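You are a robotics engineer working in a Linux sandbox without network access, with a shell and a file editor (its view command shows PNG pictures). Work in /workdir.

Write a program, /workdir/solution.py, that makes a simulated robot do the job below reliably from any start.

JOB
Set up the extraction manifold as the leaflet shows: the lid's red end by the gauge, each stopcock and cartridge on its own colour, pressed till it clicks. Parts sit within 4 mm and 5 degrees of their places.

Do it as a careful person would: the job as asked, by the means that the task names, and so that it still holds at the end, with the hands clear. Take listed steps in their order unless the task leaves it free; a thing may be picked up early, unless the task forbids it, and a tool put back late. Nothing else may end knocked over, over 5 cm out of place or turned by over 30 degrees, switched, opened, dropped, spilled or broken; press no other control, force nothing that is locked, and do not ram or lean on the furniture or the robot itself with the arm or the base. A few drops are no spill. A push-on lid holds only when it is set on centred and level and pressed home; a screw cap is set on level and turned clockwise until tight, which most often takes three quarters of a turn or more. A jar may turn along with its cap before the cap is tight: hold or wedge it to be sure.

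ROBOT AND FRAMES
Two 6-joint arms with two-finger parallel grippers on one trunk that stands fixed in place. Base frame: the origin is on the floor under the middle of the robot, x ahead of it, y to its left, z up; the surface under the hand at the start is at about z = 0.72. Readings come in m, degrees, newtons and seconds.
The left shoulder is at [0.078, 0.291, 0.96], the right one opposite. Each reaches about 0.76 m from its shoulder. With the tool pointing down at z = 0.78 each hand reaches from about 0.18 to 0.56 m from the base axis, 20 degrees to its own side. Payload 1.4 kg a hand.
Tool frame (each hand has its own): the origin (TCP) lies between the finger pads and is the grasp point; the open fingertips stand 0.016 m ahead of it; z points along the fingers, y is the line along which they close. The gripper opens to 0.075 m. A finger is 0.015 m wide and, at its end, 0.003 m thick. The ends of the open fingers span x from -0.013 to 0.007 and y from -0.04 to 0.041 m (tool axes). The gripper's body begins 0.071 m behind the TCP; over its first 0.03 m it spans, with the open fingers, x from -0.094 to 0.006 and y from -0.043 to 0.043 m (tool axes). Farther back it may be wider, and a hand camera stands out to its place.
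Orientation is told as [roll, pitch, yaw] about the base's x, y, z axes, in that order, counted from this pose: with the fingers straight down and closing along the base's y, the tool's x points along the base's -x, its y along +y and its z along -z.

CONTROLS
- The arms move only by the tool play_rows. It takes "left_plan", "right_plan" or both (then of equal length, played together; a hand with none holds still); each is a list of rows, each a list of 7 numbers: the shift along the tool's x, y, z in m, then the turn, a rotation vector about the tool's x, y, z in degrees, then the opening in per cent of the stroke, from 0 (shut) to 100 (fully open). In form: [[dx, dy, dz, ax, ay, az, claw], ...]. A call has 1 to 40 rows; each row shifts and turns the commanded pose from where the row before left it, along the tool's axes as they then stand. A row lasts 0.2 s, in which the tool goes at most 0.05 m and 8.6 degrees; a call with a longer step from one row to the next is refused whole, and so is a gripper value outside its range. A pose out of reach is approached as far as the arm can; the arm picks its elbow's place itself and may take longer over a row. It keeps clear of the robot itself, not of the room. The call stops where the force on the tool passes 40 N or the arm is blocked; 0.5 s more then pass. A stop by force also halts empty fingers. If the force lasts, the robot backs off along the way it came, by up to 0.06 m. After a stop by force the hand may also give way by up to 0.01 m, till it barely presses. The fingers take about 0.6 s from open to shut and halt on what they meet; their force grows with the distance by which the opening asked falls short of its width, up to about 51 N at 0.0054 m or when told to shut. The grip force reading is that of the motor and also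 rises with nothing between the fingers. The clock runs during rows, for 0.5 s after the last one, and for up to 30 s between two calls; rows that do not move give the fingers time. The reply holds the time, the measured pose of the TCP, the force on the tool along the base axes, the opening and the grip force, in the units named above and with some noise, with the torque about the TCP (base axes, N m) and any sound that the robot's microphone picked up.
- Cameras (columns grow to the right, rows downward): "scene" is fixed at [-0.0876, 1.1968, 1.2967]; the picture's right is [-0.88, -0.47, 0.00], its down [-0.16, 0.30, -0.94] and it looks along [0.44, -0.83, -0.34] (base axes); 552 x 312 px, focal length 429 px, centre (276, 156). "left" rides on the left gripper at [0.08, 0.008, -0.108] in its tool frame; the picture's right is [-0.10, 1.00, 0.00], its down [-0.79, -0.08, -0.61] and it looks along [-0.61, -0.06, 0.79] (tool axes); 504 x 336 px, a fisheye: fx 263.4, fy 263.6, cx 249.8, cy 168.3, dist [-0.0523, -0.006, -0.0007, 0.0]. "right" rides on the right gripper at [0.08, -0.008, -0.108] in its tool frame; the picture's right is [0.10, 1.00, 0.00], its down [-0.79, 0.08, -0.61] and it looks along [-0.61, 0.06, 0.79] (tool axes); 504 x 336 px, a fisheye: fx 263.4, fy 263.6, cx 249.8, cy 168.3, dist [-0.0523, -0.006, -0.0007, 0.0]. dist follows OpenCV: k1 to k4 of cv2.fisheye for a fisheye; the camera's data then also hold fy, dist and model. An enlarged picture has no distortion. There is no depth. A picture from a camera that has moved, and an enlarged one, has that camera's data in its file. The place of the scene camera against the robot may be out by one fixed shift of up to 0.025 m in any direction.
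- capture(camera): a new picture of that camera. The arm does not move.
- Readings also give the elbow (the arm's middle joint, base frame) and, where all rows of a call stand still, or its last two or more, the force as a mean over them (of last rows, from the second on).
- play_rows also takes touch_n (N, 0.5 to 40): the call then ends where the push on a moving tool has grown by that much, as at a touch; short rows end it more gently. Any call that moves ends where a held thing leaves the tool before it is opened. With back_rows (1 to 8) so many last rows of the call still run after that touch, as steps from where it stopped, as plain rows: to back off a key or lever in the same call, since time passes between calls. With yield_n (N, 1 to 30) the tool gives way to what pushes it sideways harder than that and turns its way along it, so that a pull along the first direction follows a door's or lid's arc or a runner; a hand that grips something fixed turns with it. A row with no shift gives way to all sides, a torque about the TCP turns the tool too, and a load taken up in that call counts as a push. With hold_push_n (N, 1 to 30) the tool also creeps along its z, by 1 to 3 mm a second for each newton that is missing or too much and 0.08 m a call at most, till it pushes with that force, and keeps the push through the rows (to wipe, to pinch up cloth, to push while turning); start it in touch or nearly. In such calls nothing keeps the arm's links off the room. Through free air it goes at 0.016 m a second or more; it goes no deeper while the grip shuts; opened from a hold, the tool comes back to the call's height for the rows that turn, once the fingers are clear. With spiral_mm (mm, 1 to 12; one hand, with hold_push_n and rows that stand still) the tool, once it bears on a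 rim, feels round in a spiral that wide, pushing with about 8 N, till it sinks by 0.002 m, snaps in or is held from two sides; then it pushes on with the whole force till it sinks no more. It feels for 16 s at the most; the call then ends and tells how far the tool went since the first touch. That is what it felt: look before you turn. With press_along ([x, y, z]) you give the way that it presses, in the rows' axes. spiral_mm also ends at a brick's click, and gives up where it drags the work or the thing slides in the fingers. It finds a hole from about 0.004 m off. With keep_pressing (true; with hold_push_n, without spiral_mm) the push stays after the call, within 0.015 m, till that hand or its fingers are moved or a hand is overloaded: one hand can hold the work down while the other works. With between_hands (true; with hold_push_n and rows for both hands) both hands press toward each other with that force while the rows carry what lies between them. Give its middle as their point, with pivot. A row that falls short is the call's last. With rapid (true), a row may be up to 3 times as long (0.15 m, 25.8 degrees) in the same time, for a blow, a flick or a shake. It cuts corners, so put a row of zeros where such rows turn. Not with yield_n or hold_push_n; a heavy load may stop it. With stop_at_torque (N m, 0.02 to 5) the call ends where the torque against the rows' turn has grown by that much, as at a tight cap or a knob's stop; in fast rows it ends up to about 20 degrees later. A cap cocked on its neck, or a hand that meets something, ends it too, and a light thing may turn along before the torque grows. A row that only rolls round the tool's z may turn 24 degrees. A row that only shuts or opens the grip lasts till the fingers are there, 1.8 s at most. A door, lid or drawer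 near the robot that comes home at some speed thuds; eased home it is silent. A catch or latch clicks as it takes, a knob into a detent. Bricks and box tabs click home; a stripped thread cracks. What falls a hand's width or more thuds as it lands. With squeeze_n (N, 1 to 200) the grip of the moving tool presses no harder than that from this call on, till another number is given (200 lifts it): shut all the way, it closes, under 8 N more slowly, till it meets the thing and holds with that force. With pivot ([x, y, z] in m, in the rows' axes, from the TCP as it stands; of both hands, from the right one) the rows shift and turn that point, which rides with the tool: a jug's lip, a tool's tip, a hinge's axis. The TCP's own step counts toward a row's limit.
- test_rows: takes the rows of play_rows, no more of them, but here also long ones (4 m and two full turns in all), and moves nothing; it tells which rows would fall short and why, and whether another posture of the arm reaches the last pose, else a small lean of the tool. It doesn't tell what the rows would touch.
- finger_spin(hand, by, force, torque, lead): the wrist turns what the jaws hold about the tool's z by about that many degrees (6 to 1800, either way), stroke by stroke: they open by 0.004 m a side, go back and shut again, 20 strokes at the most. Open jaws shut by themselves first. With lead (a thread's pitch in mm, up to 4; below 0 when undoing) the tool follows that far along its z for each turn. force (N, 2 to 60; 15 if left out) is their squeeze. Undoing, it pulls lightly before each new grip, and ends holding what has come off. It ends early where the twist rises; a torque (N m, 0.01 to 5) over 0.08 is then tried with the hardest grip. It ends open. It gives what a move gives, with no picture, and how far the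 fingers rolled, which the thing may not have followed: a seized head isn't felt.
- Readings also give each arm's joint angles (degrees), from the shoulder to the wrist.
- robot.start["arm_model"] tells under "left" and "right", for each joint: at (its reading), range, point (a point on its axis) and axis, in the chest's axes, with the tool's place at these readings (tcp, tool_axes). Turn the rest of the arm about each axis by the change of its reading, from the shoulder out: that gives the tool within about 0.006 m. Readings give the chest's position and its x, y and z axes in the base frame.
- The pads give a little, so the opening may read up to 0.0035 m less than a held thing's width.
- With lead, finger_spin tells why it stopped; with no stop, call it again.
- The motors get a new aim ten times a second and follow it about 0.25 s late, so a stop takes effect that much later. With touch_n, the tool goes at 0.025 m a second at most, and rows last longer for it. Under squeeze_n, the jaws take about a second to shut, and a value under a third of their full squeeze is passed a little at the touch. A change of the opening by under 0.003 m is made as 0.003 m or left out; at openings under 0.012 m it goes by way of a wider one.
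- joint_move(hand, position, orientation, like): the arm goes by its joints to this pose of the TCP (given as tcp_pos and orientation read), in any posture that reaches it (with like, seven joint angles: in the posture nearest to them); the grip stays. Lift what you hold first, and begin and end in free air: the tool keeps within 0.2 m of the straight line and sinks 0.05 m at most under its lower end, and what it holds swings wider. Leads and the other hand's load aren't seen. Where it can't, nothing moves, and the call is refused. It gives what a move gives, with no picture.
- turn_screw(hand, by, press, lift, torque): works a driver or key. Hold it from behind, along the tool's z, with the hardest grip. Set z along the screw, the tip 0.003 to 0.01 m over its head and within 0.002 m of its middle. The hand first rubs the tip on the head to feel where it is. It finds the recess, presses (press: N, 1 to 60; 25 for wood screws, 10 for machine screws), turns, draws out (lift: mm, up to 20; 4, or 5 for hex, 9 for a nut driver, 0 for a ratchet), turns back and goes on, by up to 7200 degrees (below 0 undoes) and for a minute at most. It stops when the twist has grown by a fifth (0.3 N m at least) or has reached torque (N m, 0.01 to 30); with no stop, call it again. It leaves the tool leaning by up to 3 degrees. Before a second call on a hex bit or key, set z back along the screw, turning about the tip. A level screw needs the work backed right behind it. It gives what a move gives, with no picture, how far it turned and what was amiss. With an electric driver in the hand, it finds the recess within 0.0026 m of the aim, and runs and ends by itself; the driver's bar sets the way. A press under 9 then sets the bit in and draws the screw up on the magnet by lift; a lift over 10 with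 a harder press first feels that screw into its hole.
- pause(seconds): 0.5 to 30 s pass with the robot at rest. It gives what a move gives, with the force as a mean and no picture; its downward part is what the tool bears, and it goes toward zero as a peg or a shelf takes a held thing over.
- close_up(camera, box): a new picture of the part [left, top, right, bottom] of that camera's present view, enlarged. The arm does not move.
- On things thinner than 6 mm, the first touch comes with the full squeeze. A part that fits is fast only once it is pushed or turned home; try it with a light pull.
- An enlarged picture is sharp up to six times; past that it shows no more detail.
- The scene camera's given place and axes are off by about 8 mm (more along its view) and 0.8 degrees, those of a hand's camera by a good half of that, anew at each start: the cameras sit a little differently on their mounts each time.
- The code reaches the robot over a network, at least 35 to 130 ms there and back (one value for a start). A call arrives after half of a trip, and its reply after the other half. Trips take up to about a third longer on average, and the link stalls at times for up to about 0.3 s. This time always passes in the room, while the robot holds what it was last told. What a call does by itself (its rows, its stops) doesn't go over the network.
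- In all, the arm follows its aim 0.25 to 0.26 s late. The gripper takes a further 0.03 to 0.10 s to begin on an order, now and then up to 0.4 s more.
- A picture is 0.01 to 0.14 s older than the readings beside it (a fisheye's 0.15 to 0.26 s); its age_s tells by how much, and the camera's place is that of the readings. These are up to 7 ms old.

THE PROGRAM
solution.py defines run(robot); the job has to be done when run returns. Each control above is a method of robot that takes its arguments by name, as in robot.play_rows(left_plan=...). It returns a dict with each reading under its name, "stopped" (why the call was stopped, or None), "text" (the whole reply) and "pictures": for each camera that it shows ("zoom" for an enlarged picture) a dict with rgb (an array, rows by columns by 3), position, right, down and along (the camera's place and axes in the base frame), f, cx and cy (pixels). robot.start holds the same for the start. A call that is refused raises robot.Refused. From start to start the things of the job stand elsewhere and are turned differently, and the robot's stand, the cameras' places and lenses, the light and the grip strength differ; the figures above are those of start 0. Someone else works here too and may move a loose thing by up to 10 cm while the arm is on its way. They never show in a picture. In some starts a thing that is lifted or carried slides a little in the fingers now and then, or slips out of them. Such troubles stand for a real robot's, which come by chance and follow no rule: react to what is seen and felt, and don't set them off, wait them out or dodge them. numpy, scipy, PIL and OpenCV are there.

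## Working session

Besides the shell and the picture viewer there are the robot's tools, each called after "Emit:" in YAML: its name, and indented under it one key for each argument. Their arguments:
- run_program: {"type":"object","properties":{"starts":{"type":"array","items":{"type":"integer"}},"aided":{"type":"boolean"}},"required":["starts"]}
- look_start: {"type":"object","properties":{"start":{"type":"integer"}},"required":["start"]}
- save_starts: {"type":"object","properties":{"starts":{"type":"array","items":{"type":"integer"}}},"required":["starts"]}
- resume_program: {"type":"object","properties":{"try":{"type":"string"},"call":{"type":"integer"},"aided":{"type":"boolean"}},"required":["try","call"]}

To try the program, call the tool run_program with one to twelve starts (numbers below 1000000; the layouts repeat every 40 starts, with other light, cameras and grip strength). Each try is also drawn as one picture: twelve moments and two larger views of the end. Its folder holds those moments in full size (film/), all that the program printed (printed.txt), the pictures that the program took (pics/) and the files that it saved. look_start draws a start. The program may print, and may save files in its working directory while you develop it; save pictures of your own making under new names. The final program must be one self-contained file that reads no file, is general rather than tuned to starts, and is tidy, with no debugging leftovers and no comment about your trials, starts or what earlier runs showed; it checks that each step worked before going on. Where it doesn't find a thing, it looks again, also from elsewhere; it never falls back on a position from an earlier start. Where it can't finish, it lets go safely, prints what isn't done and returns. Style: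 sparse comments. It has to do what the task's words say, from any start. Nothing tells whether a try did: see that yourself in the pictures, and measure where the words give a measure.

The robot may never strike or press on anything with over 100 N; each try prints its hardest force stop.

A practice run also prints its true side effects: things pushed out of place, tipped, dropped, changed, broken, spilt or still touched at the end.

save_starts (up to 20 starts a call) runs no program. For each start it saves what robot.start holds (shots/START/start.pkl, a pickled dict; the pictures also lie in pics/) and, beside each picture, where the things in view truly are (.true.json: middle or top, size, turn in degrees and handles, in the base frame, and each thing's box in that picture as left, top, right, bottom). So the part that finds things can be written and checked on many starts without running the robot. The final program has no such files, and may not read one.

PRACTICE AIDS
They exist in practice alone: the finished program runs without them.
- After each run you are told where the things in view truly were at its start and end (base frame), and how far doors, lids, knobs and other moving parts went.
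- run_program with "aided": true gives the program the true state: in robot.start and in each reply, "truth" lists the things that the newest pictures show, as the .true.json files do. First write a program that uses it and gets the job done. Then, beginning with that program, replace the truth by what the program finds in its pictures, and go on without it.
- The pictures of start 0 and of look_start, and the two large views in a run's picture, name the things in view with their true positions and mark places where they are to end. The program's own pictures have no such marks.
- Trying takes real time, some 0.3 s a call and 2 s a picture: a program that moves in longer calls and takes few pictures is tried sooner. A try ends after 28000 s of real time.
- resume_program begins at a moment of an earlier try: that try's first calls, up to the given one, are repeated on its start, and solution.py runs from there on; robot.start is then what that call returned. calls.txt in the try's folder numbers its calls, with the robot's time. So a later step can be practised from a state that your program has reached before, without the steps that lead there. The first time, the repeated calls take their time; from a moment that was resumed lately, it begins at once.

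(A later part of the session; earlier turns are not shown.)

```bash
cd /workdir && cat src/20_arm.py && cat src/64_routes.py
```

```text
# ---------------------------------------------------------------- the arms

SAG = np.array([0, 0.05, 0.07, 0.2, 0.3, 0]) * DEG
LASH = np.array([0.12, 0.05, 0.03, 0.07, 0.1, 0.16]) * DEG
LOADED_LASH = np.array([0, 0.04, 0.0, 0.13, 0.08, 0.07]) * DEG
DRAG = np.array([0.3, 0.3, 0.4, 0.55, 0.72, 0.52]) * DEG
DRAG_PER_NM = np.array([0, 0.11, 0.11, 0.45, 0.3, 0]) * DEG
# How far a nudge of each joint tends to go wrong: going on, and turning back.
SCATTER = np.array([[0.06, 0.2, 0.2, 0.06, 0.06, 0.07], [0.2, 0.35, 0.35, 0.14, 0.14, 0.15]]) * DEG
NUDGES = [list(joints) for count in range(1, 6) for joints in combinations((0, 2, 3, 4, 5), count)]
STROKE = 0.075
LEAN = turned(np.eye(4), (0, -1.1 * DEG, 0), np.array([0.28, 0, TABLE]))


def read_pose(reply, side):
    roll, pitch, yaw = np.array(reply[side + "_orientation"]) * DEG
    return pose(turn(2, yaw) @ turn(1, pitch) @ turn(0, roll) @ DOWN, reply[side + "_tcp_pos"])


class Arm:
    """One soft arm. Callers deal in true poses; offsets, sag and friction are made up for here."""

    def __init__(self, robot, side):
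        self.robot, self.side = robot, side
        self.offset, self.base, self.bias = np.zeros(6), LEAN, np.zeros(3)
        self.claw, self.way = 100.0, np.zeros(6)
        self.held, self.grasp, self.width, self.weight, self.clicked = None, np.eye(4), 0.0, 0.0, False
        # Lag of each joint behind its command: (drag + drag per N m * load) * way + bias.
        self.lag = np.stack([DRAG, DRAG_PER_NM, np.zeros(6)], 1)
        self.lag_cov = np.array([np.diag([0.25 * DEG, 0.3 * k + 1e-6, 0.3 * DEG]) ** 2 for k in DRAG_PER_NM])
        self.read(robot.start)
        self.other, self.adrift, self.upsets = None, True, []
        self.aim, self.aim_pose = self.motor, read_pose(robot.start, side)
        picture = robot.start["pictures"][side]
        self.mount = inv(read_pose(robot.start, side)) @ picture_pose(picture)
        self.lens, self.cast = Lens(picture), np.ones(3, np.float32)

    # -- where it is

    def read(self, reply):
        self.reply, side = reply, self.side
        q = np.array(reply[side + "_joint angles"])[[0, 1, 3, 4, 5, 6]] * DEG
        J = jacobian(side, q)[:3]
        miss = np.array(reply[side + "_tcp_pos"]) - fk(side, q)[:3, 3]
        self.motor = q + J.T @ np.linalg.solve(J @ J.T + 0.05 * np.eye(3), miss)
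        self.gap = reply[side + "_finger_gap"]
        sounds = re.findall("snap|click|pop", reply["text"])
        self.clicked = sounds[-1] != "pop" if sounds else self.clicked
        self.correct(0)

    def correct(self, shift):
        """Takes note that hereabouts the tool is off by this much."""
        self.base, self.bias = shifted(self.base, shift), self.bias + shift
        if self.held:
            self.held.pose = self.tool @ inv(self.grasp)

    def anchor(self):
        """At the start and after a stop the command isn't known exactly, so it is set anew."""
        q = self.motor if self.motor[2] > 20 * DEG else ik(self.side, fk(self.side, self.motor))[0]
        self.aim = q + self.lead(q, 0 * self.way)
        self.aim_pose = fk(self.side, self.aim)
        R = self.aim_pose[:3, :3] @ DOWN
        angles = np.arctan2((R[2, 1], -R[2, 0], R[1, 0]), (R[2, 2], norm(R[:2, 0]), R[0, 0])) / DEG
        with suppress(self.robot.Refused):
            self.read(self.robot.joint_move(hand=self.side, position=self.aim_pose[:3, 3].tolist(), orientation=angles.tolist(),
                                            like=np.insert(q / DEG, 2, 0).tolist()))
            self.adrift = bool(self.reply["stopped"])
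        note("anchored", self.side, not self.adrift, (self.aim - self.motor) / DEG)

    def wind(self, q, way):
        """How far the links stand from the motors."""
        torque = gravity_torque(self.side, q)
        return self.offset + SAG * torque + LOADED_LASH * np.tanh(torque / 0.05) - LASH * way

    @property
    def q(self):
        return self.motor + self.wind(self.motor, self.way)

    @property
    def tool(self):
        return self.fk(self.q)

    def fk(self, q):
        return self.base @ fk(self.side, q)

    def ik(self, T):
        return ik(self.side, inv(self.base) @ T)

    def jacobian(self, q, point):
        return np.kron(np.eye(2), self.base[:3, :3]) @ jacobian(self.side, q, point)

    # -- what it holds

    def hold(self, thing, place):
        self.held, thing.pose, self.grasp = thing, place, inv(place) @ self.tool

    @property
    def tip(self):
        """The held thing's lower end in the tool frame."""
        return inv(self.grasp)[:3, 3]

    @property
    def emptied(self):
        return self.claw == 0 and self.gap < max(self.width - 0.005, 0.0012)

    def tool_for(self, station, height):
        return shifted(station.pose, height * EZ) @ self.grasp

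    def set_gap(self, gap):
        self.claw = float(np.clip(100 * gap / STROKE, 0, 100))

    def grip(self, gap, rows):
        self.set_gap(gap)
        self.send([self.aim] * rows)

    # -- friction

    def _lag_terms(self, q, way):
        load = abs(gravity_torque(self.side, q))
        return np.stack([way, way * load, np.ones_like(load)], -1)

    def lead(self, q, way):
        """How far the command must lie beyond the motors to move them this way."""
        borne = self.weight * self.jacobian(q, self.tip)[..., 2, :] / STIFFNESS if self.weight else 0
        return (self._lag_terms(q, way) * self.lag).sum(-1) + borne

    def command(self, q, way):
        return q - self.wind(q, way) + self.lead(q, way)

    @property
    def stray(self):
        """How the present lag differs from the expected one."""
        return self.aim - self.motor - self.lead(self.motor, self.way)

    def learn(self, before):
        moved = (self.motor - before) * self.way > 0.3 * DEG
        terms, miss = self._lag_terms(self.motor, self.way), self.stray
        for j in np.flatnonzero(moved & (abs(miss) < 1.2 * DEG) & (not self.weight)):
            self.lag_cov[j][2, 2] += (0.03 * DEG) ** 2
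            spread = self.lag_cov[j] @ terms[j]
            gain = spread / (terms[j] @ spread + (0.2 * DEG) ** 2)
            self.lag[j] += gain * miss[j]
            self.lag_cov[j] -= np.outer(gain, spread)

    def aims_for(self, path):
        """Commands that make the links follow these joint angles; joints that needn't move are eased."""
        path, ways = np.array(path), []
        here, way = self.q, self.way.copy()
        for k, q in enumerate(path):
            soon = path[min(k + 2, len(path) - 1)] - here
            way = np.where(abs(soon) > 0.1 * DEG, np.sign(soon), way)
            here = np.where((q - here) * way > 0, q, here)
            ways.append(way)
        still = (abs(path - self.q) <= 0.1 * DEG).all(0)
        slack = self.motor + self.lead(self.motor, 0 * way)
        eased = slack + np.clip((self.aim - slack) / 2, -DRAG, DRAG)
        self.way = way
        return np.where(still, eased, self.command(path, np.array(ways)))

    # -- moving

    def rows(self, aims):
        """Rows of play_rows that lead through these commanded joint angles."""
        rows, ahead = [], [np.clip(aim, LOW + [0, 0, 18 * DEG, 0, 0, 0], HIGH) for aim in aims]
        while ahead:
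            T = fk(self.side, ahead[0])
            step = inv(self.aim_pose) @ T
            shift, spin = step[:3, 3], rotvec(step[:3, :3]) / DEG
            if norm(shift) > 0.049 or norm(spin) > 8.5:
                ahead.insert(0, (self.aim + ahead[0]) / 2)
            else:
                rows.append([*shift.tolist(), *spin.tolist(), self.claw])
                self.aim, self.aim_pose = ahead.pop(0), T
        return rows

    def send(self, aims):
        note_aims(self, aims)
        if abs(np.diff([self.aim, *aims], axis=0)).max() > 30 * DEG:
            raise Failed("a pose is out of the arm's reach")
        return play({self: self.rows(aims)})

    def follow(self, path, free=True):
        before = self.motor
        stopped = self.send(self.aims_for([*path] + [path[-1]] * (2 if free else 1)))
        if free and not stopped:
            self.learn(before)
        return stopped

    def joint_path(self, goal, start, pace):
        T = fk(self.side, np.linspace(start, goal, 9))
        steps = inv(T[:-1]) @ T[1:]
        need = max(norm(steps[:, :3, 3]).max() / 0.04, max(norm(rotvec(s[:3, :3])) for s in steps) / (7 * DEG))
        return list(np.linspace(start, goal, int(8 * need / pace) + 2)[1:])

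    def glide(self, goal, step=0.01, free=True):
        """Moves the tool along a straight line."""
        start = self.tool
        twist = twist_of(goal @ inv(start), start[:3, 3])
        count = int(max(norm(twist[:3]) / step, norm(twist[3:]) / (4 * DEG))) + 1
        poses = motion(np.linspace(0, 1, count + 1)[1:, None] * twist, start[:3, 3]) @ start
        return self.follow(self.ik(poses)[0], free)

    def rise(self, height, step=0.008, free=False):
        return self.glide(shifted(self.tool, height * EZ), step, free)

    def swung(self, q, point, height):
        """The posture in which the shoulder alone has brought a point of the tool to this height."""
        q = q.copy()
        for _ in range(3):
            q[1] += (height - apply(self.fk(q), point)[2]) / self.jacobian(q, point)[2, 1]
        return q

    def above(self, goal, point, height):
        return self.swung(self.ik(goal)[0], point, apply(goal, point)[2] + height)

    def dip(self, point, height):
        """Moves the shoulder alone, so that the tool keeps to a known arc however the joint sticks."""
        count = int(abs(apply(self.tool, point)[2] - height) / 0.005) + 1
        return self.follow(np.linspace(self.q, self.swung(self.q, point, height), count + 1)[1:], False)

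    def settle(self, point, height):
        for _ in range(2):
            if abs(apply(self.tool, point)[2] - height) > 0.0012:
                self.nudge(self.swung(self.q, point, height) - self.q)

    def take_aim(self, goal, point, within, turn_within, tries=5):
        """Nudges as few joints as will do, till a dip would bring a point of the tool to its place in the goal.

        Returns how far the point has been moved."""
        start = apply(self.tool, point)
        scale = np.r_[within, within, 0.006, np.ones(3) * turn_within]
        for tried in range(tries + 1):
            q = self.swung(self.q, point, apply(goal, point)[2])
            T, J = self.fk(q), self.jacobian(q, point)
            miss = twist_of(goal @ inv(T), apply(T, point)) / scale
            effect = (J - np.outer(J[:, 1] * (1, 1, 0, 1, 1, 1), J[2] / J[2, 1])) / scale[:, None]
            least, change = miss @ miss, np.zeros(6)
            if norm((miss * scale)[:3]) > 0.04 or norm((miss * scale)[3:]) > 25 * DEG:
                raise Failed("the hand is far from its aim")
            if tried == tries or norm(miss[:2]) < 1 and norm(miss[3:]) < 1.5:
                break
            for joints in NUDGES:
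                step = np.zeros(6)
                step[joints] = np.linalg.lstsq(effect[:, joints], miss, rcond=None)[0]
                scatter = np.where(step * self.way > 0, *SCATTER) * (step != 0) * norm(effect.T)
                cost = norm(effect @ step - miss) ** 2 + scatter @ scatter * (0.3 if tried < 2 else 1)
                if cost < least and abs(step).max() < 12 * DEG:
                    least, change = cost, step
            if not change.any():
                break
            note_nudge(self, miss * scale, change)
            self.nudge(change)
        note("aimed", tried, 1000 * (miss * scale)[:2], (miss * scale)[3:] / DEG)
        return norm(apply(self.tool, point) - start)

    def nudge(self, change):
        way = np.where(change == 0, self.way, np.sign(change))
        spare = np.where(way == self.way, np.clip(self.stray * way, -0.1 * DEG, 0.5 * DEG), 0) * way
        aim = np.where(change == 0, self.aim, self.command(self.q + change, way) + spare)
        self.way = way
        self.send([aim] * 2)

    def press(self, goal, push, at, rows=3, keen=1):
        """Makes for a pose, with a push at a point of the tool that grows over the rows; if keen, against the joints' friction."""
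        q = self.ik(goal)[0]
        self.way = np.where(abs(q - self.q) > 0.1 * DEG, np.sign(q - self.q), self.way)
        aim = self.command(q, keen * self.way) + push @ self.jacobian(q, at)[:3] / STIFFNESS
        return self.send([*np.linspace(self.aim, aim, rows + 1)[1:], aim])

    def urge(self, way, length, most):
        """Steps the fingertips along this way, pushing as hard as that takes up to the most; returns how far they got."""
        start, gone, push, risen = self.tool, 0.0, 0.0, 0.0
        for _ in range(22):
            if gone < length and push <= most:
                self.press(shifted(start, (gone + 0.005) * way - risen * EZ), push * (way - 0.25 * EZ), PADS, 2)
                moved = apply(self.tool, PADS) - apply(start, PADS)
                note("urged", push, 1000 * moved @ way, 1000 * moved[2])
                push = max(push + max(1.5, most / 9) * (1 if moved @ way < gone + 0.002 else -1), 0)
                gone, risen = moved @ way, np.clip(risen + 0.7 * moved[2], -0.004, 0.008)
        return gone


def play(plans):
    """Plays the rows of one or both arms; tells why they were stopped, if they were."""
    one, elbow = next(iter(plans)), min(min(arm.motor[2], arm.aim[2]) for arm in plans)
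    # Near full stretch an arm takes seconds to come to rest.
    length = max(len(rows) for rows in plans.values()) + int(np.interp(elbow / DEG, (33, 48), (11, 0)))
    for first in range(0, length, 40):
        count = min(40, length - first)
        reply = one.robot.play_rows(**{arm.side + "_plan": (rows[first:] + [[0] * 6 + [arm.claw]] * count)[:count]
                                       for arm, rows in plans.items()})
        for arm in one, one.other:
            arm.read(reply)
            arm.adrift |= bool(reply["stopped"]) or f"{arm.side} hand out of reach" in reply["text"]
        note_reply(reply, plans)
        for arm in one, one.other:
            if arm.adrift and (reply["stopped"] or first + count == length):
                arm.anchor()
        for arm in plans:
            if arm.held and arm.emptied:
                raise Failed(f"the {arm.held.kind} left the fingers")
        if reply["stopped"]:
            return reply["stopped"]
    return None
# ---------------------------------------------------------------- routes from a thing's place to its goal

RELAY = 3.0
# How far a round part may roll when it is let go or pushed.
ROLLING = 0.05
# Heights at which a fingertip catches behind the bar of a big thing.
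HOOKS = {"lid": (0.018, 0.025, 0.028), "carrier": (0.055,)}
CHANCE = np.random.default_rng(1)


@dataclass
class Shove:
    """A push with the shut fingertips, from a pose just behind the thing, and what a pick would cost after it."""
    cost: float
    thing: Thing
    arm: Arm
    start: np.ndarray
    way: np.ndarray
    length: float


@dataclass
class Leg:
    """One pick and one put."""
    cost: float
    arm: Arm
    grasp: np.ndarray
    width: float
    station: Station


def squared(place):
    """A round part's pose without its turn about its axis, and that turn in steps."""
    R = frame_along(place[:3, 2], EX if place[2, 2] > 0.7 else EZ)
    return pose(R, place[:3, 3]), round(yaw_of(R.T @ place[:3, :3]) / (2 * math.pi) * TURNS)


@cache
def own_costs(kind):
    """What each grip costs in itself, at each turn about the thing's axis."""
    grips = grips_for(kind)
    foul = kind in LYING and fouls(kind, grips.spins @ grips.pose[:, None], grips.width[:, None])
    return np.where(foul, np.inf, grips.cost[:, None])


def pick_costs(thing, arms, space):
    """What it costs each arm to get each grip on the thing where it is."""
    here, roll = squared(thing.pose) if thing.kind in LYING else (thing.pose, 0)
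    station = Station(None, here, thing.depth)
    return np.roll([visit_costs(arm, thing.kind, grips_for(thing.kind), station, space, 0.3) for arm in arms], -roll, 2)


def easiest_pick(thing, arms, space):
    return (own_costs(thing.kind) + pick_costs(thing, arms, space)).min()


def route(thing, goals, relays, arms, space, whim=0.0, limit=np.inf):
    """The first leg of the cheapest way to a goal; relays() gives places to set the thing down between.

    Whim adds that much chance to the costs, so that a grip that failed is not tried for ever.
    No pick may cost more than the limit, the grip's own cost apart."""
    kind, grips, own = thing.kind, grips_for(thing.kind), own_costs(thing.kind)
    turns = len(grips.spins)

    def afford(costs):
        return np.where(costs < limit + whim, costs, np.inf)

    picks = own + afford(pick_costs(thing, arms, space)) + whim * CHANCE.random((len(arms), *own.shape))
    if not np.isfinite(picks).any():
        return None

    def table(station):
        return np.array([visit_costs(arm, kind, grips, station, space) for arm in arms])

    tables = [table(goal) for goal in goals]
    puts = [goal.cost + (t.min(-1, keepdims=True) + 0 * own.clip(0, 1) if goal.free_turn else t) for goal, t in zip(goals, tables)]
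    stations = list(goals)
    if np.min(np.array(puts) + picks) > np.min(picks) + RELAY + 1:
        stops = [(s, t) for s in relays() for t in [table(s)] if np.isfinite(t).any()]
        shift = (np.arange(turns) + np.arange(turns)[:, None]) % turns
        for _ in range(2):
            onward = own + np.min(puts, 0)
            puts, stations = puts[:len(goals)], list(goals)
            for station, t in stops:
                # What it costs to get on from the relay, for each turn that the thing may be left in.
                rolled = t[..., shift]
                value = (afford(rolled) + onward[:, :, None]).min((0, 1, 3))
                if np.isfinite(value).any():
                    puts.append(RELAY + station.cost + (rolled + value[:, None]).min(2))
                    stations.append(replace(station, cost=np.minimum(value - value.min(), 5)))
    total = np.array(puts) + picks
    s, a, g, f = np.unravel_index(total.argmin(), total.shape)
    if np.isfinite(total.min()):
        return Leg(total.min(), arms[a], grips.spins[f] @ grips.pose[g], grips.width[g], stations[s])
    return None


def free_spots(thing, space, count):
    """Places on the bench, well apart, where the thing could lie clear of everything."""
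    spheres = load_spheres(thing, np.eye(4))
    grid = product(np.arange(0.29, 0.66, 0.025), np.arange(-0.35, 0.4, 0.025), np.arange(0, 360, 30) * DEG)
    if thing.kind in LYING:
        places = np.array([squared(laid(thing.kind, 0, *spot, 0, TABLE).pose)[0] for spot in grid])
    else:
        places = np.array([flat(x, y, TABLE, yaw) for x, y, yaw in grid])
    centres = spheres[:, :3] @ places[:, :3, :3].transpose(0, 2, 1) + places[:, None, :3, 3]
    room = space.room(centres, spheres[:, 3], 0 if thing.kind in LYING else 0.015)
    for roll in (-ROLLING, ROLLING) if thing.kind in LYING else ():
        room[space.footing(centres + roll * places[:, None, :3, 1]) < 0] = 0
    middles = centres.mean(1)
    worth = np.where(room > 0.012, 6 * room - norm(middles[:, :2] - (0.35, 0)), -np.inf)
    spots = []
    for _ in range(count):
        k = worth.argmax()
        if np.isfinite(worth[k]):
            spots.append(Station(None, places[k], 0, 30 * (0.035 - room[k])))
            alike = (places[:, :3, :3] * places[k, :3, :3]).sum((1, 2)) > 2.9
            worth[alike & (norm(middles - middles[k]) < 0.07)] = -np.inf
    return spots


def pusher(stack, spot, shift, heights, arms, space):
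    """The arm that best pushes a stack of things at this spot, and its pose with the shut fingertips just behind it; or None."""
    thing, own, way = stack[0], Space([t.hull for t in stack]), unit(shift)
    azimuth, tilt, roll, behind, height = np.array(list(product(
        np.arange(0, 360, 30) * DEG, np.arange(0, 61, 15) * DEG, np.arange(0, 360, 30) * DEG,
        (0.016, 0.022, 0.029, 0.037, 0.047), heights))).T
    R = turn(2, azimuth) @ turn(1, -tilt) @ turn(2, roll) @ DOWN
    places = spot - behind[:, None] * way - R @ TIP_CORNERS.mean(0)
    places[:, 2] = (thing.at()[2] if thing.kind in HOOKS else thing.corners[:, 2].min()) + height - (R[:, 2] @ TIP_CORNERS.T).min(1)
    starts, costs = pose(R, places), tilt + 40 * behind + 50 * height + np.maximum(-R[:, :, 2] @ way, 0)
    least, chosen = np.inf, None
    for arm in arms:
        q, slack = reachable(arm, np.array([shifted(starts, step) for step in (0 * EZ, shift, 0.025 * EZ)]))
        fit = np.flatnonzero((slack.min(0) > 0) & (np.ptp(q, axis=0).max(1) < 0.9))
        if len(fit):
            (first, radii), (last, _) = (arm_spheres(arm, postures[fit], 0) for postures in q[:2])
            clear = np.min([space.clearance(first, radii), space.clearance(last, radii), headroom(first, radii) + 0.004], 0)
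            tips, rest = own.clearance(first[:, :TIPS], radii[:TIPS]), own.clearance(first[:, TIPS:], radii[TIPS:])
            cost = costs[fit] + 2 * np.exp(-clear / 0.003) + 2 * np.exp(-slack.min(0)[fit] / (6 * DEG))
            cost[(clear < 0) | (tips < 0.002) | (tips > 0.013) | (rest < tips + 0.001)] = np.inf
            if cost.min() < least:
                least, chosen = cost.min(), (arm, starts[fit[cost.argmin()]])
    return chosen


def run_up(thing, arm, start, way):
    """How far the shut fingers go this way before they touch the thing."""
    steps = np.arange(0, 0.05, 0.001)
    touch = Space([thing.hull]).clearance(*arm_spheres(arm, arm.ik(shifted(start, steps[:, None] * way))[0], 0)) < 0
    return steps[touch.argmax()]


def pushed(thing, spot, shift):
    """The thing after it has been pushed so far at this spot."""
    gyration = EXTENT[thing.kind][0] / 3.6
    moment = cross(spot - thing.centre, unit(shift))[2] / gyration
    gone = shift / (1 + moment ** 2)
    return thing.moved(motion(np.r_[gone, 0, 0, norm(gone) * moment / gyration], thing.centre))


def plan_shove(thing, arms, space):
    """The shove that brings the thing to more room or within reach, if there is one."""
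    big = thing.kind in HOOKS
    spots = thing.centre + np.outer((0, -0.085, 0.085) if big else 0, thing.pose[:3, 0])
    pushes = [(spot, way) for spot in spots for way in RING if not big or abs(way @ thing.pose[:3, 1]) > 0.85]
    lengths, spheres = np.arange(5) * (0.02 if big else 0.015), load_spheres(thing, np.eye(4))
    after = np.array([[pushed(thing, spot, length * way) for length in lengths] for spot, way in pushes])
    covers = np.array([apply(t.pose, spheres[:, :3]) for t in after.flat])
    room = space.room(covers, spheres[:, 3], 0.07 if big else 0.015).reshape(after.shape)
    away = np.reshape([min(norm(t.centre - shoulder(arm.side)) for arm in arms) for t in after.flat], after.shape)
    worth = (0.5 * room if big else 6 * room - 5 * np.maximum(away - 0.55, 0)) - abs(away - 0.45) + 0.01 * CHANCE.random(room.shape)
    worth[np.minimum.accumulate(room, 1) < np.minimum(room[:, :1], 0.012 if big else 0.003) - 0.001] = -np.inf
    if not big:
        onward = covers.reshape(*after.shape, -1, 3)[:, 1:] + ROLLING * np.array([way for _, way in pushes])[:, None, None]
        worth[:, 1:] += 5 * np.minimum(space.footing(onward) + 0.01, 0)
    picks = np.full(after.shape, np.inf)
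    for i, k in np.argwhere(np.isfinite(worth[:, 1:])) + (0, 1):
        picks[i, k] = easiest_pick(after[i, k], arms, space)
    worth += 0.03 * np.maximum(8 - picks, 0)
    better = worth > worth[:, :1] + 0.012
    for i, k in np.argwhere(better)[np.argsort(-worth[better])]:
        spot, way = pushes[i]
        chosen = pusher([thing], spot, (lengths[k] + 0.004) * way, HOOKS.get(thing.kind, [0.002]), arms, space)
        if chosen:
            return Shove(picks[i, k], thing, *chosen, way, lengths[k])
    return None


def plan_clearing(stack, part, arms, space, rest):
    """Likewise for a rack or the tank that hems a part in; the rest is the space without that stack and the part."""
    thing, choices = stack[0], []
    spheres, heights = load_spheres(thing, inv(thing.pose)), (0.02, 0.035) if thing.kind == "tank" else [0.008]
    for local in EX, -EX, EY, -EY:
        way = thing.pose[:3, :3] @ local
        room = space.room(spheres[:, :3] + np.outer((0, 0.015, 0.03), way)[:, None], spheres[:, 3], 0.04)
        cost = easiest_pick(part, arms, Space([rest.solids] + [t.moved(pose(None, 0.025 * way)).hull for t in stack]))
        if cost < 8 and room.min() > min(room[0], 0) - 0.001:
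            chosen = pusher(stack, apply(thing.pose, local * (0.008 - EXTENT[thing.kind] / 2)), 0.035 * way, heights, arms, space)
            choices += [Shove(cost, thing, *chosen, way, 0.025)] if chosen else []
    return min(choices, key=lambda choice: choice.cost, default=None)
```

```bash
cd /workdir && ls; ls tries 2>/dev/null | tail -30; cat src/90_dev.py | head -160; cat pz.py
```

```text
build.py
cache
cand.py
dev.py
e1.py
e130.py
e131.py
e132.py
e133.py
e134.py
e135.py
e136.py
e137.py
e138.py
e143.py
e144.py
e145.py
e146.py
e2.py
e3.py
e4.py
e5.py
e6.py
ed.py
ends.py
exp
final_035.py
final_039.py
l1.txt
l2.txt
lay.py
lg.sh
lint.py
m1.txt
m2.txt
mock.py
mont.py
mv.py
old
pf.py
pics
plan.py
pm.py
pw.py
pz.py
runs
s349.pkl
scatter.py
shots
sm.py
solution.py
src
src_022
src_023
src_028
src_030
src_031
src_034
src_035
src_039
start0
t100.py
t101.py
t102.py
t103.py
t104.py
t105.py
t106.py
t107.py
t108.py
t109.py
t110.py
t111.py
t112.py
t113.py
t114.py
t115.py
t116.py
t117.py
t118.py
t120.py
t121.py
t122.py
t123.py
t124.py
t125.py
t126.py
t127.py
t128.py
t129.py
t130.py
t131.py
t132.py
t133.py
t134.py
t140.py
t141.py
t142.py
t143.py
t144.py
t145.py
t146.py
t147.py
t44.py
t45.py
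t46.py
t47.py
t50.py
t51.py
t52.py
t53.py
t54.py
t55.py
t56.py
t57.py
t58.py
t59.py
t60.py
t61.py
t62.py
t63.py
t64.py
t65.py
t70.py
t71.py
t72.py
t73.py
t74.py
t75.py
t76.py
t80.py
t81.py
t82.py
t83.py
t84.py
t85.py
t90.py
t91.py
t92.py
t93.py
t94.py
t95.py
t96.py
t97.py
t98.py
t99.py
v
import pickle, time, traceback, glob, sys
np.set_printoptions(precision=2, suppress=True, linewidth=200)
DEV = dict(n=0, t=0.0, keys=None, calls=0, aims=None, log=None, last=[], t0=time.time())


def note(*a):
    line = " ".join([f"[{DEV['t']:.0f}]"] + [f"{x:.4g}" if isinstance(x, (float, np.floating)) else str(x) for x in a])
    DEV['last'] = DEV['last'][-1:] + [line]
    print(line, file=DEV['log'] or sys.stdout, flush=True)


def tilt_of(grasp):
    return math.atan2(-grasp[2, 0], -grasp[2, 2])


def note_aims(arm, aims):
    DEV['aims'] = dict(aim0=arm.aim, motor0=arm.motor, aims=np.array(aims), who=sys._getframe(2).f_code.co_name)


def note_nudge(arm, miss, change):
    note("  nudge", 1000 * miss[:2], miss[3:] / DEG, "by", change / DEG)


def note_leg(leg):
    note("leg", leg.arm.side, leg.cost, "tilt", tilt_of(leg.grasp) / DEG, 1000 * leg.grasp[:3, 3], f"w{leg.width} to", leg.station.host, leg.station.pose[:3, 3])


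def note_reply(r, plans):
    DEV['t'] = r['time_s']
    if DEV['t'] > DEV.get('limit', 1e9):
        raise TimeoutError('limit')
    if DEV['keys'] is None:
        DEV['keys'] = {l.split(':')[0] for l in r['text'].splitlines()} | {s + '_mean force' for s in SIDES} | {'stops so far'}
    for l in r['text'].splitlines():
        if l.split(':')[0] not in DEV['keys'] and 'joints allow' not in l:
            note("SAYS", l)
    with open("moves.pkl", "ab") as f:
        for arm in plans:
            pickle.dump(dict(DEV['aims'] or {}, t=DEV['t'], side=arm.side, aim=arm.aim, motor=arm.motor, way=arm.way, weight=arm.weight, force=r[arm.side + '_ft_force'],
                             lead=arm.lead(arm.motor, arm.way), held=arm.held and arm.held.kind, stopped=r['stopped'], gap=arm.gap), f)
    DEV['aims'] = None


def overlay(view, things, others):
    im = view.rgb.copy()
    for o in outlines_of(things, view, others, 0.002):
        for p, s in zip(o.pixels, o.scores()):
            cv2.circle(im, np.round(p * 8).astype(int), 7, (0, 255, 255) if s > 0.3 else (255, 0, 255), -1, cv2.LINE_AA, 3)
    return im


def plain(t):
    return dict(vars(t), host=None)


def note_fit(label, things, fits, others, extra=(), views=None):
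    DEV['n'] += 1
    n, views = DEV['n'], views or fits[0].views
    for thing, found in zip(things, fits):
        new = found.thing
        note(f"fit{n}", label, thing, f"q{found.quality:.2f}", *[f"{s.mean():.2f}/{len(s)}" for s in found.scores if len(s) and len(views) > 1], 1000 * (new.centre - thing.centre),
             rotvec(new.pose[:3, :3] @ thing.pose[:3, :3].T) / DEG)
    data, shown = [], [f.thing for f in fits] + [t.moved(fits[-1].change) for t in extra]
    for i, v in enumerate(views):
        cv2.imwrite(f"f{n:03d}_{label}{i}.jpg", overlay(v, shown, others)[..., ::-1], [1, 85])
        data.append(dict(png=cv2.imencode(".png", v.rgb, [16, 1])[1], lens=vars(v.lens).copy(), side=v.arm.side, motor=v.motor, way=v.way, gap=v.gap, other_arm=v.other_arm,
                         q=v.q, pose=v.pose, mount=v.arm.mount, cast=v.arm.cast, base=v.arm.base, offset=v.arm.offset))
    with open("fits.pkl", "ab") as f:
        pickle.dump(dict(n=n, t=DEV['t'], label=label, thing=[plain(t) for t in things], found=[plain(t) for t in shown], q=[f.quality for f in fits],
                         views=data, others=[plain(t) for t in others]), f)


def note_search(thing, found, views, others):
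    note_fit("search", [thing], [found] if found else [], others, (), views) if views else note("no views")


def note_lid(label, job, lid, station):
    miss = twist_of(inv(station.pose) @ lid.pose, np.zeros(3))
    T = {t['name']: t for t in DEV.get('truth', [])}
    a, b = next((t for n, t in T.items() if 'tank' in n), None), next((t for n, t in T.items() if 'lid' in n), None)
    true = ""
    if a and b:
        d = (np.array(b['centre']) - a['centre']) @ turn(2, a['yaw'] * DEG)
        true = f"TRUE {1000 * d} z{b['centre'][2]} yaw {b['yaw'] - a['yaw']} tilt {b['tilt']} tank {a['centre']} {a['yaw']}"
    note("LID", label, 1000 * miss[:3], miss[3:] / DEG, true)


class Counted:
    def __init__(self, robot):
        self.robot, self.start, self.Refused = robot, robot.start, robot.Refused

    def __getattr__(self, name):
        def call(**k):
            DEV['calls'] += 1
            r = getattr(self.robot, name)(**k)
            DEV['truth'] = list({t['name']: t for t in DEV.get('truth', []) + list(r.get('truth') or [])}.values())
            DEV['stamp'] = r.get('time_s', DEV.get('stamp'))
            return r
        return call


def note_checkpoint(job, label):
    r = job.robot.pause(seconds=0.5)
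    for a in job.arms:
        a.read(r)
    ref = lambda t: t and job.things.index(t)
    state = dict(things=[dict(vars(t), host=ref(t.host)) for t in job.things], posts=[astuple(p) for p in job.posts], marks=job.marks, outline=job.outline, time=r['time_s'], calls=DEV['calls'],
                 arms=[{k: vars(v) if k == 'lens' else ref(v) if k == 'held' else v for k, v in vars(a).items() if k not in ('robot', 'reply', 'other')} for a in job.arms])
    pickle.dump(state, open(f"cp_{r['time_s']:.1f}.pkl", "wb"))
    note("CHECKPOINT", label, "call", DEV['calls'], f"cpu {time.process_time():.0f} wall {time.time() - DEV['t0']:.0f}")


def restore(robot, path=None):
    state = pickle.load(open(path or sorted(glob.glob(f"/workdir/runs/*_start{start_number()}*/cp_{robot.start['time_s']:.1f}.pkl"))[-1], "rb"))
    job = Job.__new__(Job)
    job.robot, job.things, job.posts, job.arms = robot, [Thing(**t) for t in state['things']], [Solids(*p) for p in state['posts']], []
    job.shoved = []
    job.marks = state.get('marks', np.array([p.pose[0, :3, 3] + (p.size[0, 2] - 0.01) * EZ for p in job.posts]))
    job.outline = state.get('outline', cv2.convexHull(np.float32([t.corners[:, :2] for t in job.things]).reshape(-1, 2))[:, 0])
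    for t in job.things:
        t.host = None if t.host is None else job.things[t.host]
    for d in state['arms']:
        a = Arm.__new__(Arm)
        a.__dict__.update(d, robot=robot, lens=Lens.__new__(Lens), held=None if d['held'] is None else job.things[d['held']])
        a.lens.__dict__.update(d['lens'])
        a.upsets = d.get('upsets', [])
        if robot:
            a.read(robot.start)
            a.anchor()
        job.arms.append(a)
    job.arms[0].other, job.arms[1].other = job.arms[::-1]
    DEV['calls'] = state['calls']
    return job


def start_number():
    import re
    return int(re.search(r"start(\d+)", os.getcwd()).group(1))


def dev_run(robot, steps):
    DEV['log'] = open("log.txt", "w")
    robot = Counted(robot)
    try:
        if robot.start['time_s'] > 1:
            job = restore(robot)
        else:
            job = Job(robot)
            job.take_stock()
            note("things", len(job.things))
            note_checkpoint(job, "survey")
        steps(job)
    except Exception as e:
        traceback.print_exc(file=DEV['log'])
        print("EXC", repr(e), "after", DEV['last'][-1][:100])
    note("cpu", time.process_time())
# small montage of all zoom pictures in a time window
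import sys,glob,cv2,numpy as np
d='runs/'+sys.argv[1]; t0,t1=map(float,sys.argv[2:4]); S=int(sys.argv[4]) if len(sys.argv)>4 else 110; cols=1650//S
calls=[l.split() for l in open(d+'/calls.txt')]
shots=[(int(c[0]),float(c[1])) for c in calls if c[-1] in('capture','close_up')]
P=sorted((f for f in glob.glob(d+'/pics/*.png') if not f.split('/')[-1].startswith('000')),key=lambda f:int(f.split('/')[-1].split('_')[0]))
ims=[]
for f,(n,t) in zip(P,shots):
    if 'zoom' in f and t0<=t<=t1:
        im=cv2.resize(cv2.imread(f),(S,S),interpolation=cv2.INTER_AREA); cv2.putText(im,f"{t:.0f} {f.split('/')[-1][:-9]}",(3,12),0,.42,(0,255,255),1); ims.append(im)
while len(ims)%cols: ims.append(0*ims[0])
cv2.imwrite(f'v/{sys.argv[5] if len(sys.argv)>5 else "a"}.png',np.vstack([np.hstack(ims[i:i+cols]) for i in range(0,len(ims),cols)]))
```

```bash
cd /workdir && ls runs | tail -30; ls runs/039_start73 | head -20; cat runs/039_start73/printed.txt | head; python3 pz.py 039_start73 0 3000 75 c; grep -c . runs/039_start73/calls.txt; head -5 runs/039_start73/calls.txt; cat src/62_grips.py
```

```text
034_start71
034_start82
035_start141
035_start142
035_start348
035_start349
035_start72
035_start80
035_start81
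035_start83
035_start84
035_start87
035_start90
035_start91
038_start142
038_start199
038_start348
038_start349
039_start116
039_start73
039_start74
039_start75
039_start77
039_start78
039_start92
039_start93
039_start94
039_start95
039_start96
039_start97
calls.txt
film
film.png
pics
printed.txt
solution.py
The manifold is set up.
1063
1 0.8 s joint_move
2 1.5 s joint_move
3 4.3 s play_rows
4 4.3 s capture
5 4.4 s capture
# ---------------------------------------------------------------- choosing grips

TURNS = 48
PUSH = 16
TILTS = (-120, -105, -90, -75, -60, -50, -42, -30, -15, 0, 15, 30, 45, 55, 62, 70, 80, 90, 105, 120, 132)
PADS = np.array([-0.002, 0, 0.01])
TIP_CORNERS = np.array([[0.0055, 0, 0.016], [-0.009, 0, 0.016]])
# Where a part may be pinched: the stretch of its axis, its width there, heights, depth of the axis in the fingers, cost.
LUER = (1, 9), 4.7, (-2, 1), 4.2, 2
PINCHES = {
    "vial": [((0, 92), 16, (72, 82), 7, 0), ((0, 92), 16, (15, 45), 7, 1)],
    "stopcock": [((9, 41), 13, (31, 36, 38.5, 42.5), 6, 0), ((9, 41), 13, (38.5,), 3.4, 2.5), LUER],
    "cartridge": [((12, 71), 15, (20, 28, 37, 45, 53), 7.8, 0), ((12, 71), 15, (28, 50), 4.2, 2.5), LUER],
}
RING = np.array([heading(a) for a in np.arange(0, 360, 10) * DEG])
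KNOBS = {
    "vial": np.zeros((0, 3)),
    "stopcock": np.r_[list(product((-1.7, 1.7), (-12, -9), np.linspace(13, 27, 5))), 6.4 * RING + 9 * EZ] / 1000,
    "cartridge": np.r_[10.5 * RING + 72 * EZ, 7.4 * RING + 12 * EZ, 4 * RING + 9 * EZ] / 1000,
}
SPINS = pose(turn(2, np.arange(TURNS) * 2 * math.pi / TURNS))


@dataclass
class Grips:
    """Tool poses in a thing's frame; those of a round part are each tried at all turns about its axis."""
    pose: np.ndarray
    width: np.ndarray
    cost: np.ndarray
    spins: np.ndarray


def contact(grasp, stretch):
    """How much of this stretch of the axis lies between the pads."""
    axis = np.arange(*stretch, 0.5)[:, None] * EZ / 1000
    return under_finger(apply(inv(grasp), axis), -0.001).sum() * 0.0005


def fouls(kind, grasps, width):
    """Whether the pads would meet a handle or a flange first."""
    back = inv(grasps)
    knobs = KNOBS[kind] @ np.swapaxes(back[..., :3, :3], -1, -2) + back[..., None, :3, 3]
    return (under_finger(knobs, 0.0015) & (abs(knobs[..., 1]) > width[..., None] / 2 + 0.0002)).any(-1)


@cache
def grips_for(kind):
    if kind not in PINCHES:
        return bar_grips(kind)
    found = []
    for (stretch, width, heights, depth, base), tilt in product(PINCHES[kind], np.array(TILTS) * DEG):
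        along = np.array([math.sin(tilt), 0, math.cos(tilt)])
        across = cross(along, EY) * (1 if tilt >= 0 else -1)
        pad = along * (along @ (-0.002, 0, 0.011)) + across * ((TIP_CORNERS @ across).max() - depth / 1000)
        R = turn(1, -tilt) @ DOWN
        for height in heights if abs(tilt) > 48 * DEG or not base else ():
            grasp = pose(R, height / 1000 * EZ - R @ pad)
            length = contact(grasp, stretch)
            if length >= min(0.0062, width / 1000 - 0.001) and not fouls(kind, SPINS @ grasp, np.array(width / 1000)).all():
                cost = base + max(0.011 - length, 0) * 120 + min(max(tilt - 45 * DEG, -0.7 * tilt, 0), 0.8) * 0.8
                found.append((grasp, width / 1000, cost))
    if kind == "stopcock":
        # End to end, which serves to lay it down elsewhere.
        for side, x in product((1, -1), (0.001, -0.002, -0.0045)):
            R = turn(0, side * math.pi / 2)
            found.append((pose(R, 0.0205 * EZ - R @ (x, 0, 0.0115)), 0.041, 1 + 200 * abs(x + 0.002)))
    return Grips(*map(np.array, zip(*found)), SPINS)


def bar_grips(kind):
    """Pinches across the carrier's top deck or the lid's bar."""
    width, depth = {"carrier": (0.032, 0.012), "lid": (0.028, 0.0145)}[kind]
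    found = []
    for x, tilt, side, lean in product(np.arange(-1, 2) * 0.02, np.r_[-30:51:10, 55] * DEG, (0, math.pi), np.r_[-18:19:6] * DEG):
        R = turn(0, lean) @ turn(2, side) @ turn(1, -tilt) @ DOWN
        tip = TIP_CORNERS.mean(0) - 0.005 * EZ
        lowest = ((TIP_CORNERS - tip) @ R[2]).min()
        if kind == "lid":
            lowest -= abs(math.sin(lean)) * (width / 2 + 0.005)
        place = (x, 0, EXTENT[kind][2] - depth - lowest) - R @ tip
        found.append((pose(R, place), width, (x / 0.025) ** 2 + abs(tilt) + (lean / (11 * DEG)) ** 2))
    return Grips(*map(np.array, zip(*found)), SPINS[:1])


@dataclass(eq=False)
class Station:
    """A place where a thing can rest: in what (None for the bench), where in it, and how deep."""
    host: Thing
    local: np.ndarray
    depth: float = 0.0
    cost: float = 0.0
    free_turn: bool = True
    clicks: bool = False
    drop: float = 0.0

    @property
    def pose(self):
        return self.host.pose @ self.local if self.host else self.local

    @property
    def seat(self):
        return shifted(self.pose, -self.drop * EZ)

    @property
    def mouth(self):
        return apply(self.pose, self.depth * EZ)

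    @property
    def lift(self):
        return self.depth + 0.018

    @property
    def upright(self):
        return self.pose[2, 2] > 0.7

    def holds(self, thing):
        miss = twist_of(inv(self.seat) @ thing.pose, np.zeros(3))
        if thing.kind in LYING:
            square = miss[2] < 0.0055 and thing.axis @ self.pose[:3, 2] > math.cos(8 * DEG)
        else:
            square = miss[2] < 0.008 and norm(miss[3:]) < 4.5 * DEG
        fast = thing.fast or not self.clicks and thing.kind != "lid"
        return square and fast and thing.host is self.host and norm(miss[:2]) < 0.012


def opening(kind, width, upright):
    """The least gap with which the fingers come and go."""
    return np.maximum(width, 0.021 * (upright and kind == "cartridge")) + (0.005 if kind in PINCHES else 0.008)


def hardest_push(arm, q):
    """The downward push at which the command would lie so far beyond the tool that the arm counts as blocked."""
    J = jacobian(arm.side, q, PADS)
    give = J[..., 2, :] / STIFFNESS
    lead = (J @ give[..., None])[..., 0]
    spare = np.where(give > 0, q - LOW, HIGH - q) / (abs(give) + 1e-9)
    return np.minimum(np.minimum(0.095 / norm(lead[..., :3]), 14.5 * DEG / norm(lead[..., 3:])), spare.min(-1))


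def visit_costs(arm, kind, grips, station, space, per_metre=0.0, grace=0.0):
    """The cost of each grip, at each turn, on a thing at this station; infinite where it can't be had.

    Poses close to where something went wrong cost more. A grace of 1 waives the margins, for a thing already in hand."""
    T = station.pose @ grips.spins @ grips.pose[:, None]
    gap = np.broadcast_to(opening(kind, grips.width, station.upright)[:, None], T.shape[:2])
    tips = T[..., 2, 3] + (T[..., 2, :3] @ TIP_CORNERS.T).min(-1) - abs(T[..., 2, 1]) * (gap / 2 + 0.002)
    which = np.flatnonzero((tips > TABLE + 0.0003 - 0.005 * grace) & (T[..., 2, 2] < 0.1 + 0.2 * grace))
    T, gap = T.reshape(-1, 4, 4)[which], gap.ravel()[which]
    q, slack = reachable(arm, T)
    above, spare = reachable(arm, shifted(T, station.lift * EZ))
    slack = np.minimum(slack, spare)
    costs = np.full(tips.size, np.inf)
    keep = (slack > -3.5 * DEG * grace) & (abs(above - q).max(-1, initial=0) < 1)
    if keep.any():
        centres, radii = arm_spheres(arm, q[keep], gap[keep])
        clear = np.minimum(space.clearance(centres, radii, 0.008), space.clearance(centres + 0.02 * EZ, radii, 0.008))
        if kind in LYING:
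            # No neighbour may stand between the fingers.
            clear = np.minimum(clear, space.clearance(*arm_spheres(arm, q[keep], 0), 0.008))
        cost = 1.5 * np.maximum(1 - slack[keep] / (8 * DEG), 0) ** 2 + 1.5 * np.exp(-np.maximum(clear, -0.01) / 0.002)
        cost += 0.15 * q[keep, 5] ** 2 + per_metre * span(q[keep], arm.q)
        if station.host and kind in WEIGHT:
            cost += 3 * np.maximum(1 - (above[keep, 2] - 20 * DEG) / (35 * DEG), 0) ** 2
        if kind in LYING and not station.upright:
            # The lower finger of a leaning hand sets the part rolling.
            cost += 4 * T[keep, 2, 1] ** 2
        if kind in LYING and not grace:
            cost += 3 * np.maximum(1 - (np.minimum(q, above)[keep, 2] - 32 * DEG) / (10 * DEG), 0) ** 2
        if station.clicks:
            pressed = q[keep] - PUSH * jacobian(arm.side, q[keep], PADS)[:, 2] / STIFFNESS
            cost += np.maximum(PUSH - hardest_push(arm, q[keep]), 0) ** 2 / 8
            cost += 300 * np.maximum(-0.005 - Space([BODY]).clearance(*arm_spheres(arm, pressed, gap[keep])), 0)
        for upset in arm.upsets:
            cost += 1.5 * np.exp(-(((T[keep] - upset) * (2, 2, 2, 20)) ** 2).sum((1, 2)))
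        costs[which[keep]] = np.where((clear > -0.004 - 0.001 * grace) & (headroom(centres, radii) > -0.005 * grace), cost, np.inf)
    return costs.reshape(tips.shape)
```

```bash
cd /workdir && for r in 030 031 032 033 034 035 036 037 038; do ls -d runs/${r}_* 2>/dev/null | tr '\n' ' '; echo; done; for f in runs/03[0-8]_*/log.txt; do grep -c "show " $f; done | paste -sd' '
```

```text
runs/030_start119 runs/030_start309 runs/030_start40 runs/030_start41 runs/030_start42 runs/030_start43 runs/030_start44 runs/030_start47 runs/030_start50 runs/030_start51 runs/030_start76 runs/030_start79 
runs/031_start159 runs/031_start52 runs/031_start53 runs/031_start54 runs/031_start55 runs/031_start56 runs/031_start57 runs/031_start58 runs/031_start85 runs/031_start86 runs/031_start88 runs/031_start89 
runs/032_start89 
runs/033_start88 
runs/034_start128 runs/034_start199 runs/034_start59 runs/034_start60 runs/034_start63 runs/034_start64 runs/034_start65 runs/034_start66 runs/034_start67 runs/034_start70 runs/034_start71 runs/034_start82 
runs/035_start141 runs/035_start142 runs/035_start348 runs/035_start349 runs/035_start72 runs/035_start80 runs/035_start81 runs/035_start83 runs/035_start84 runs/035_start87 runs/035_start90 runs/035_start91 


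runs/038_start142 runs/038_start199 runs/038_start348 runs/038_start349 
0 0 0 0 0 0 0 0 0 0 0 0 0 0 0 0 0 0 0 0 0 0 0 0 0 0 6 8 6 7 6 6 6 6 6 7 4 6
```

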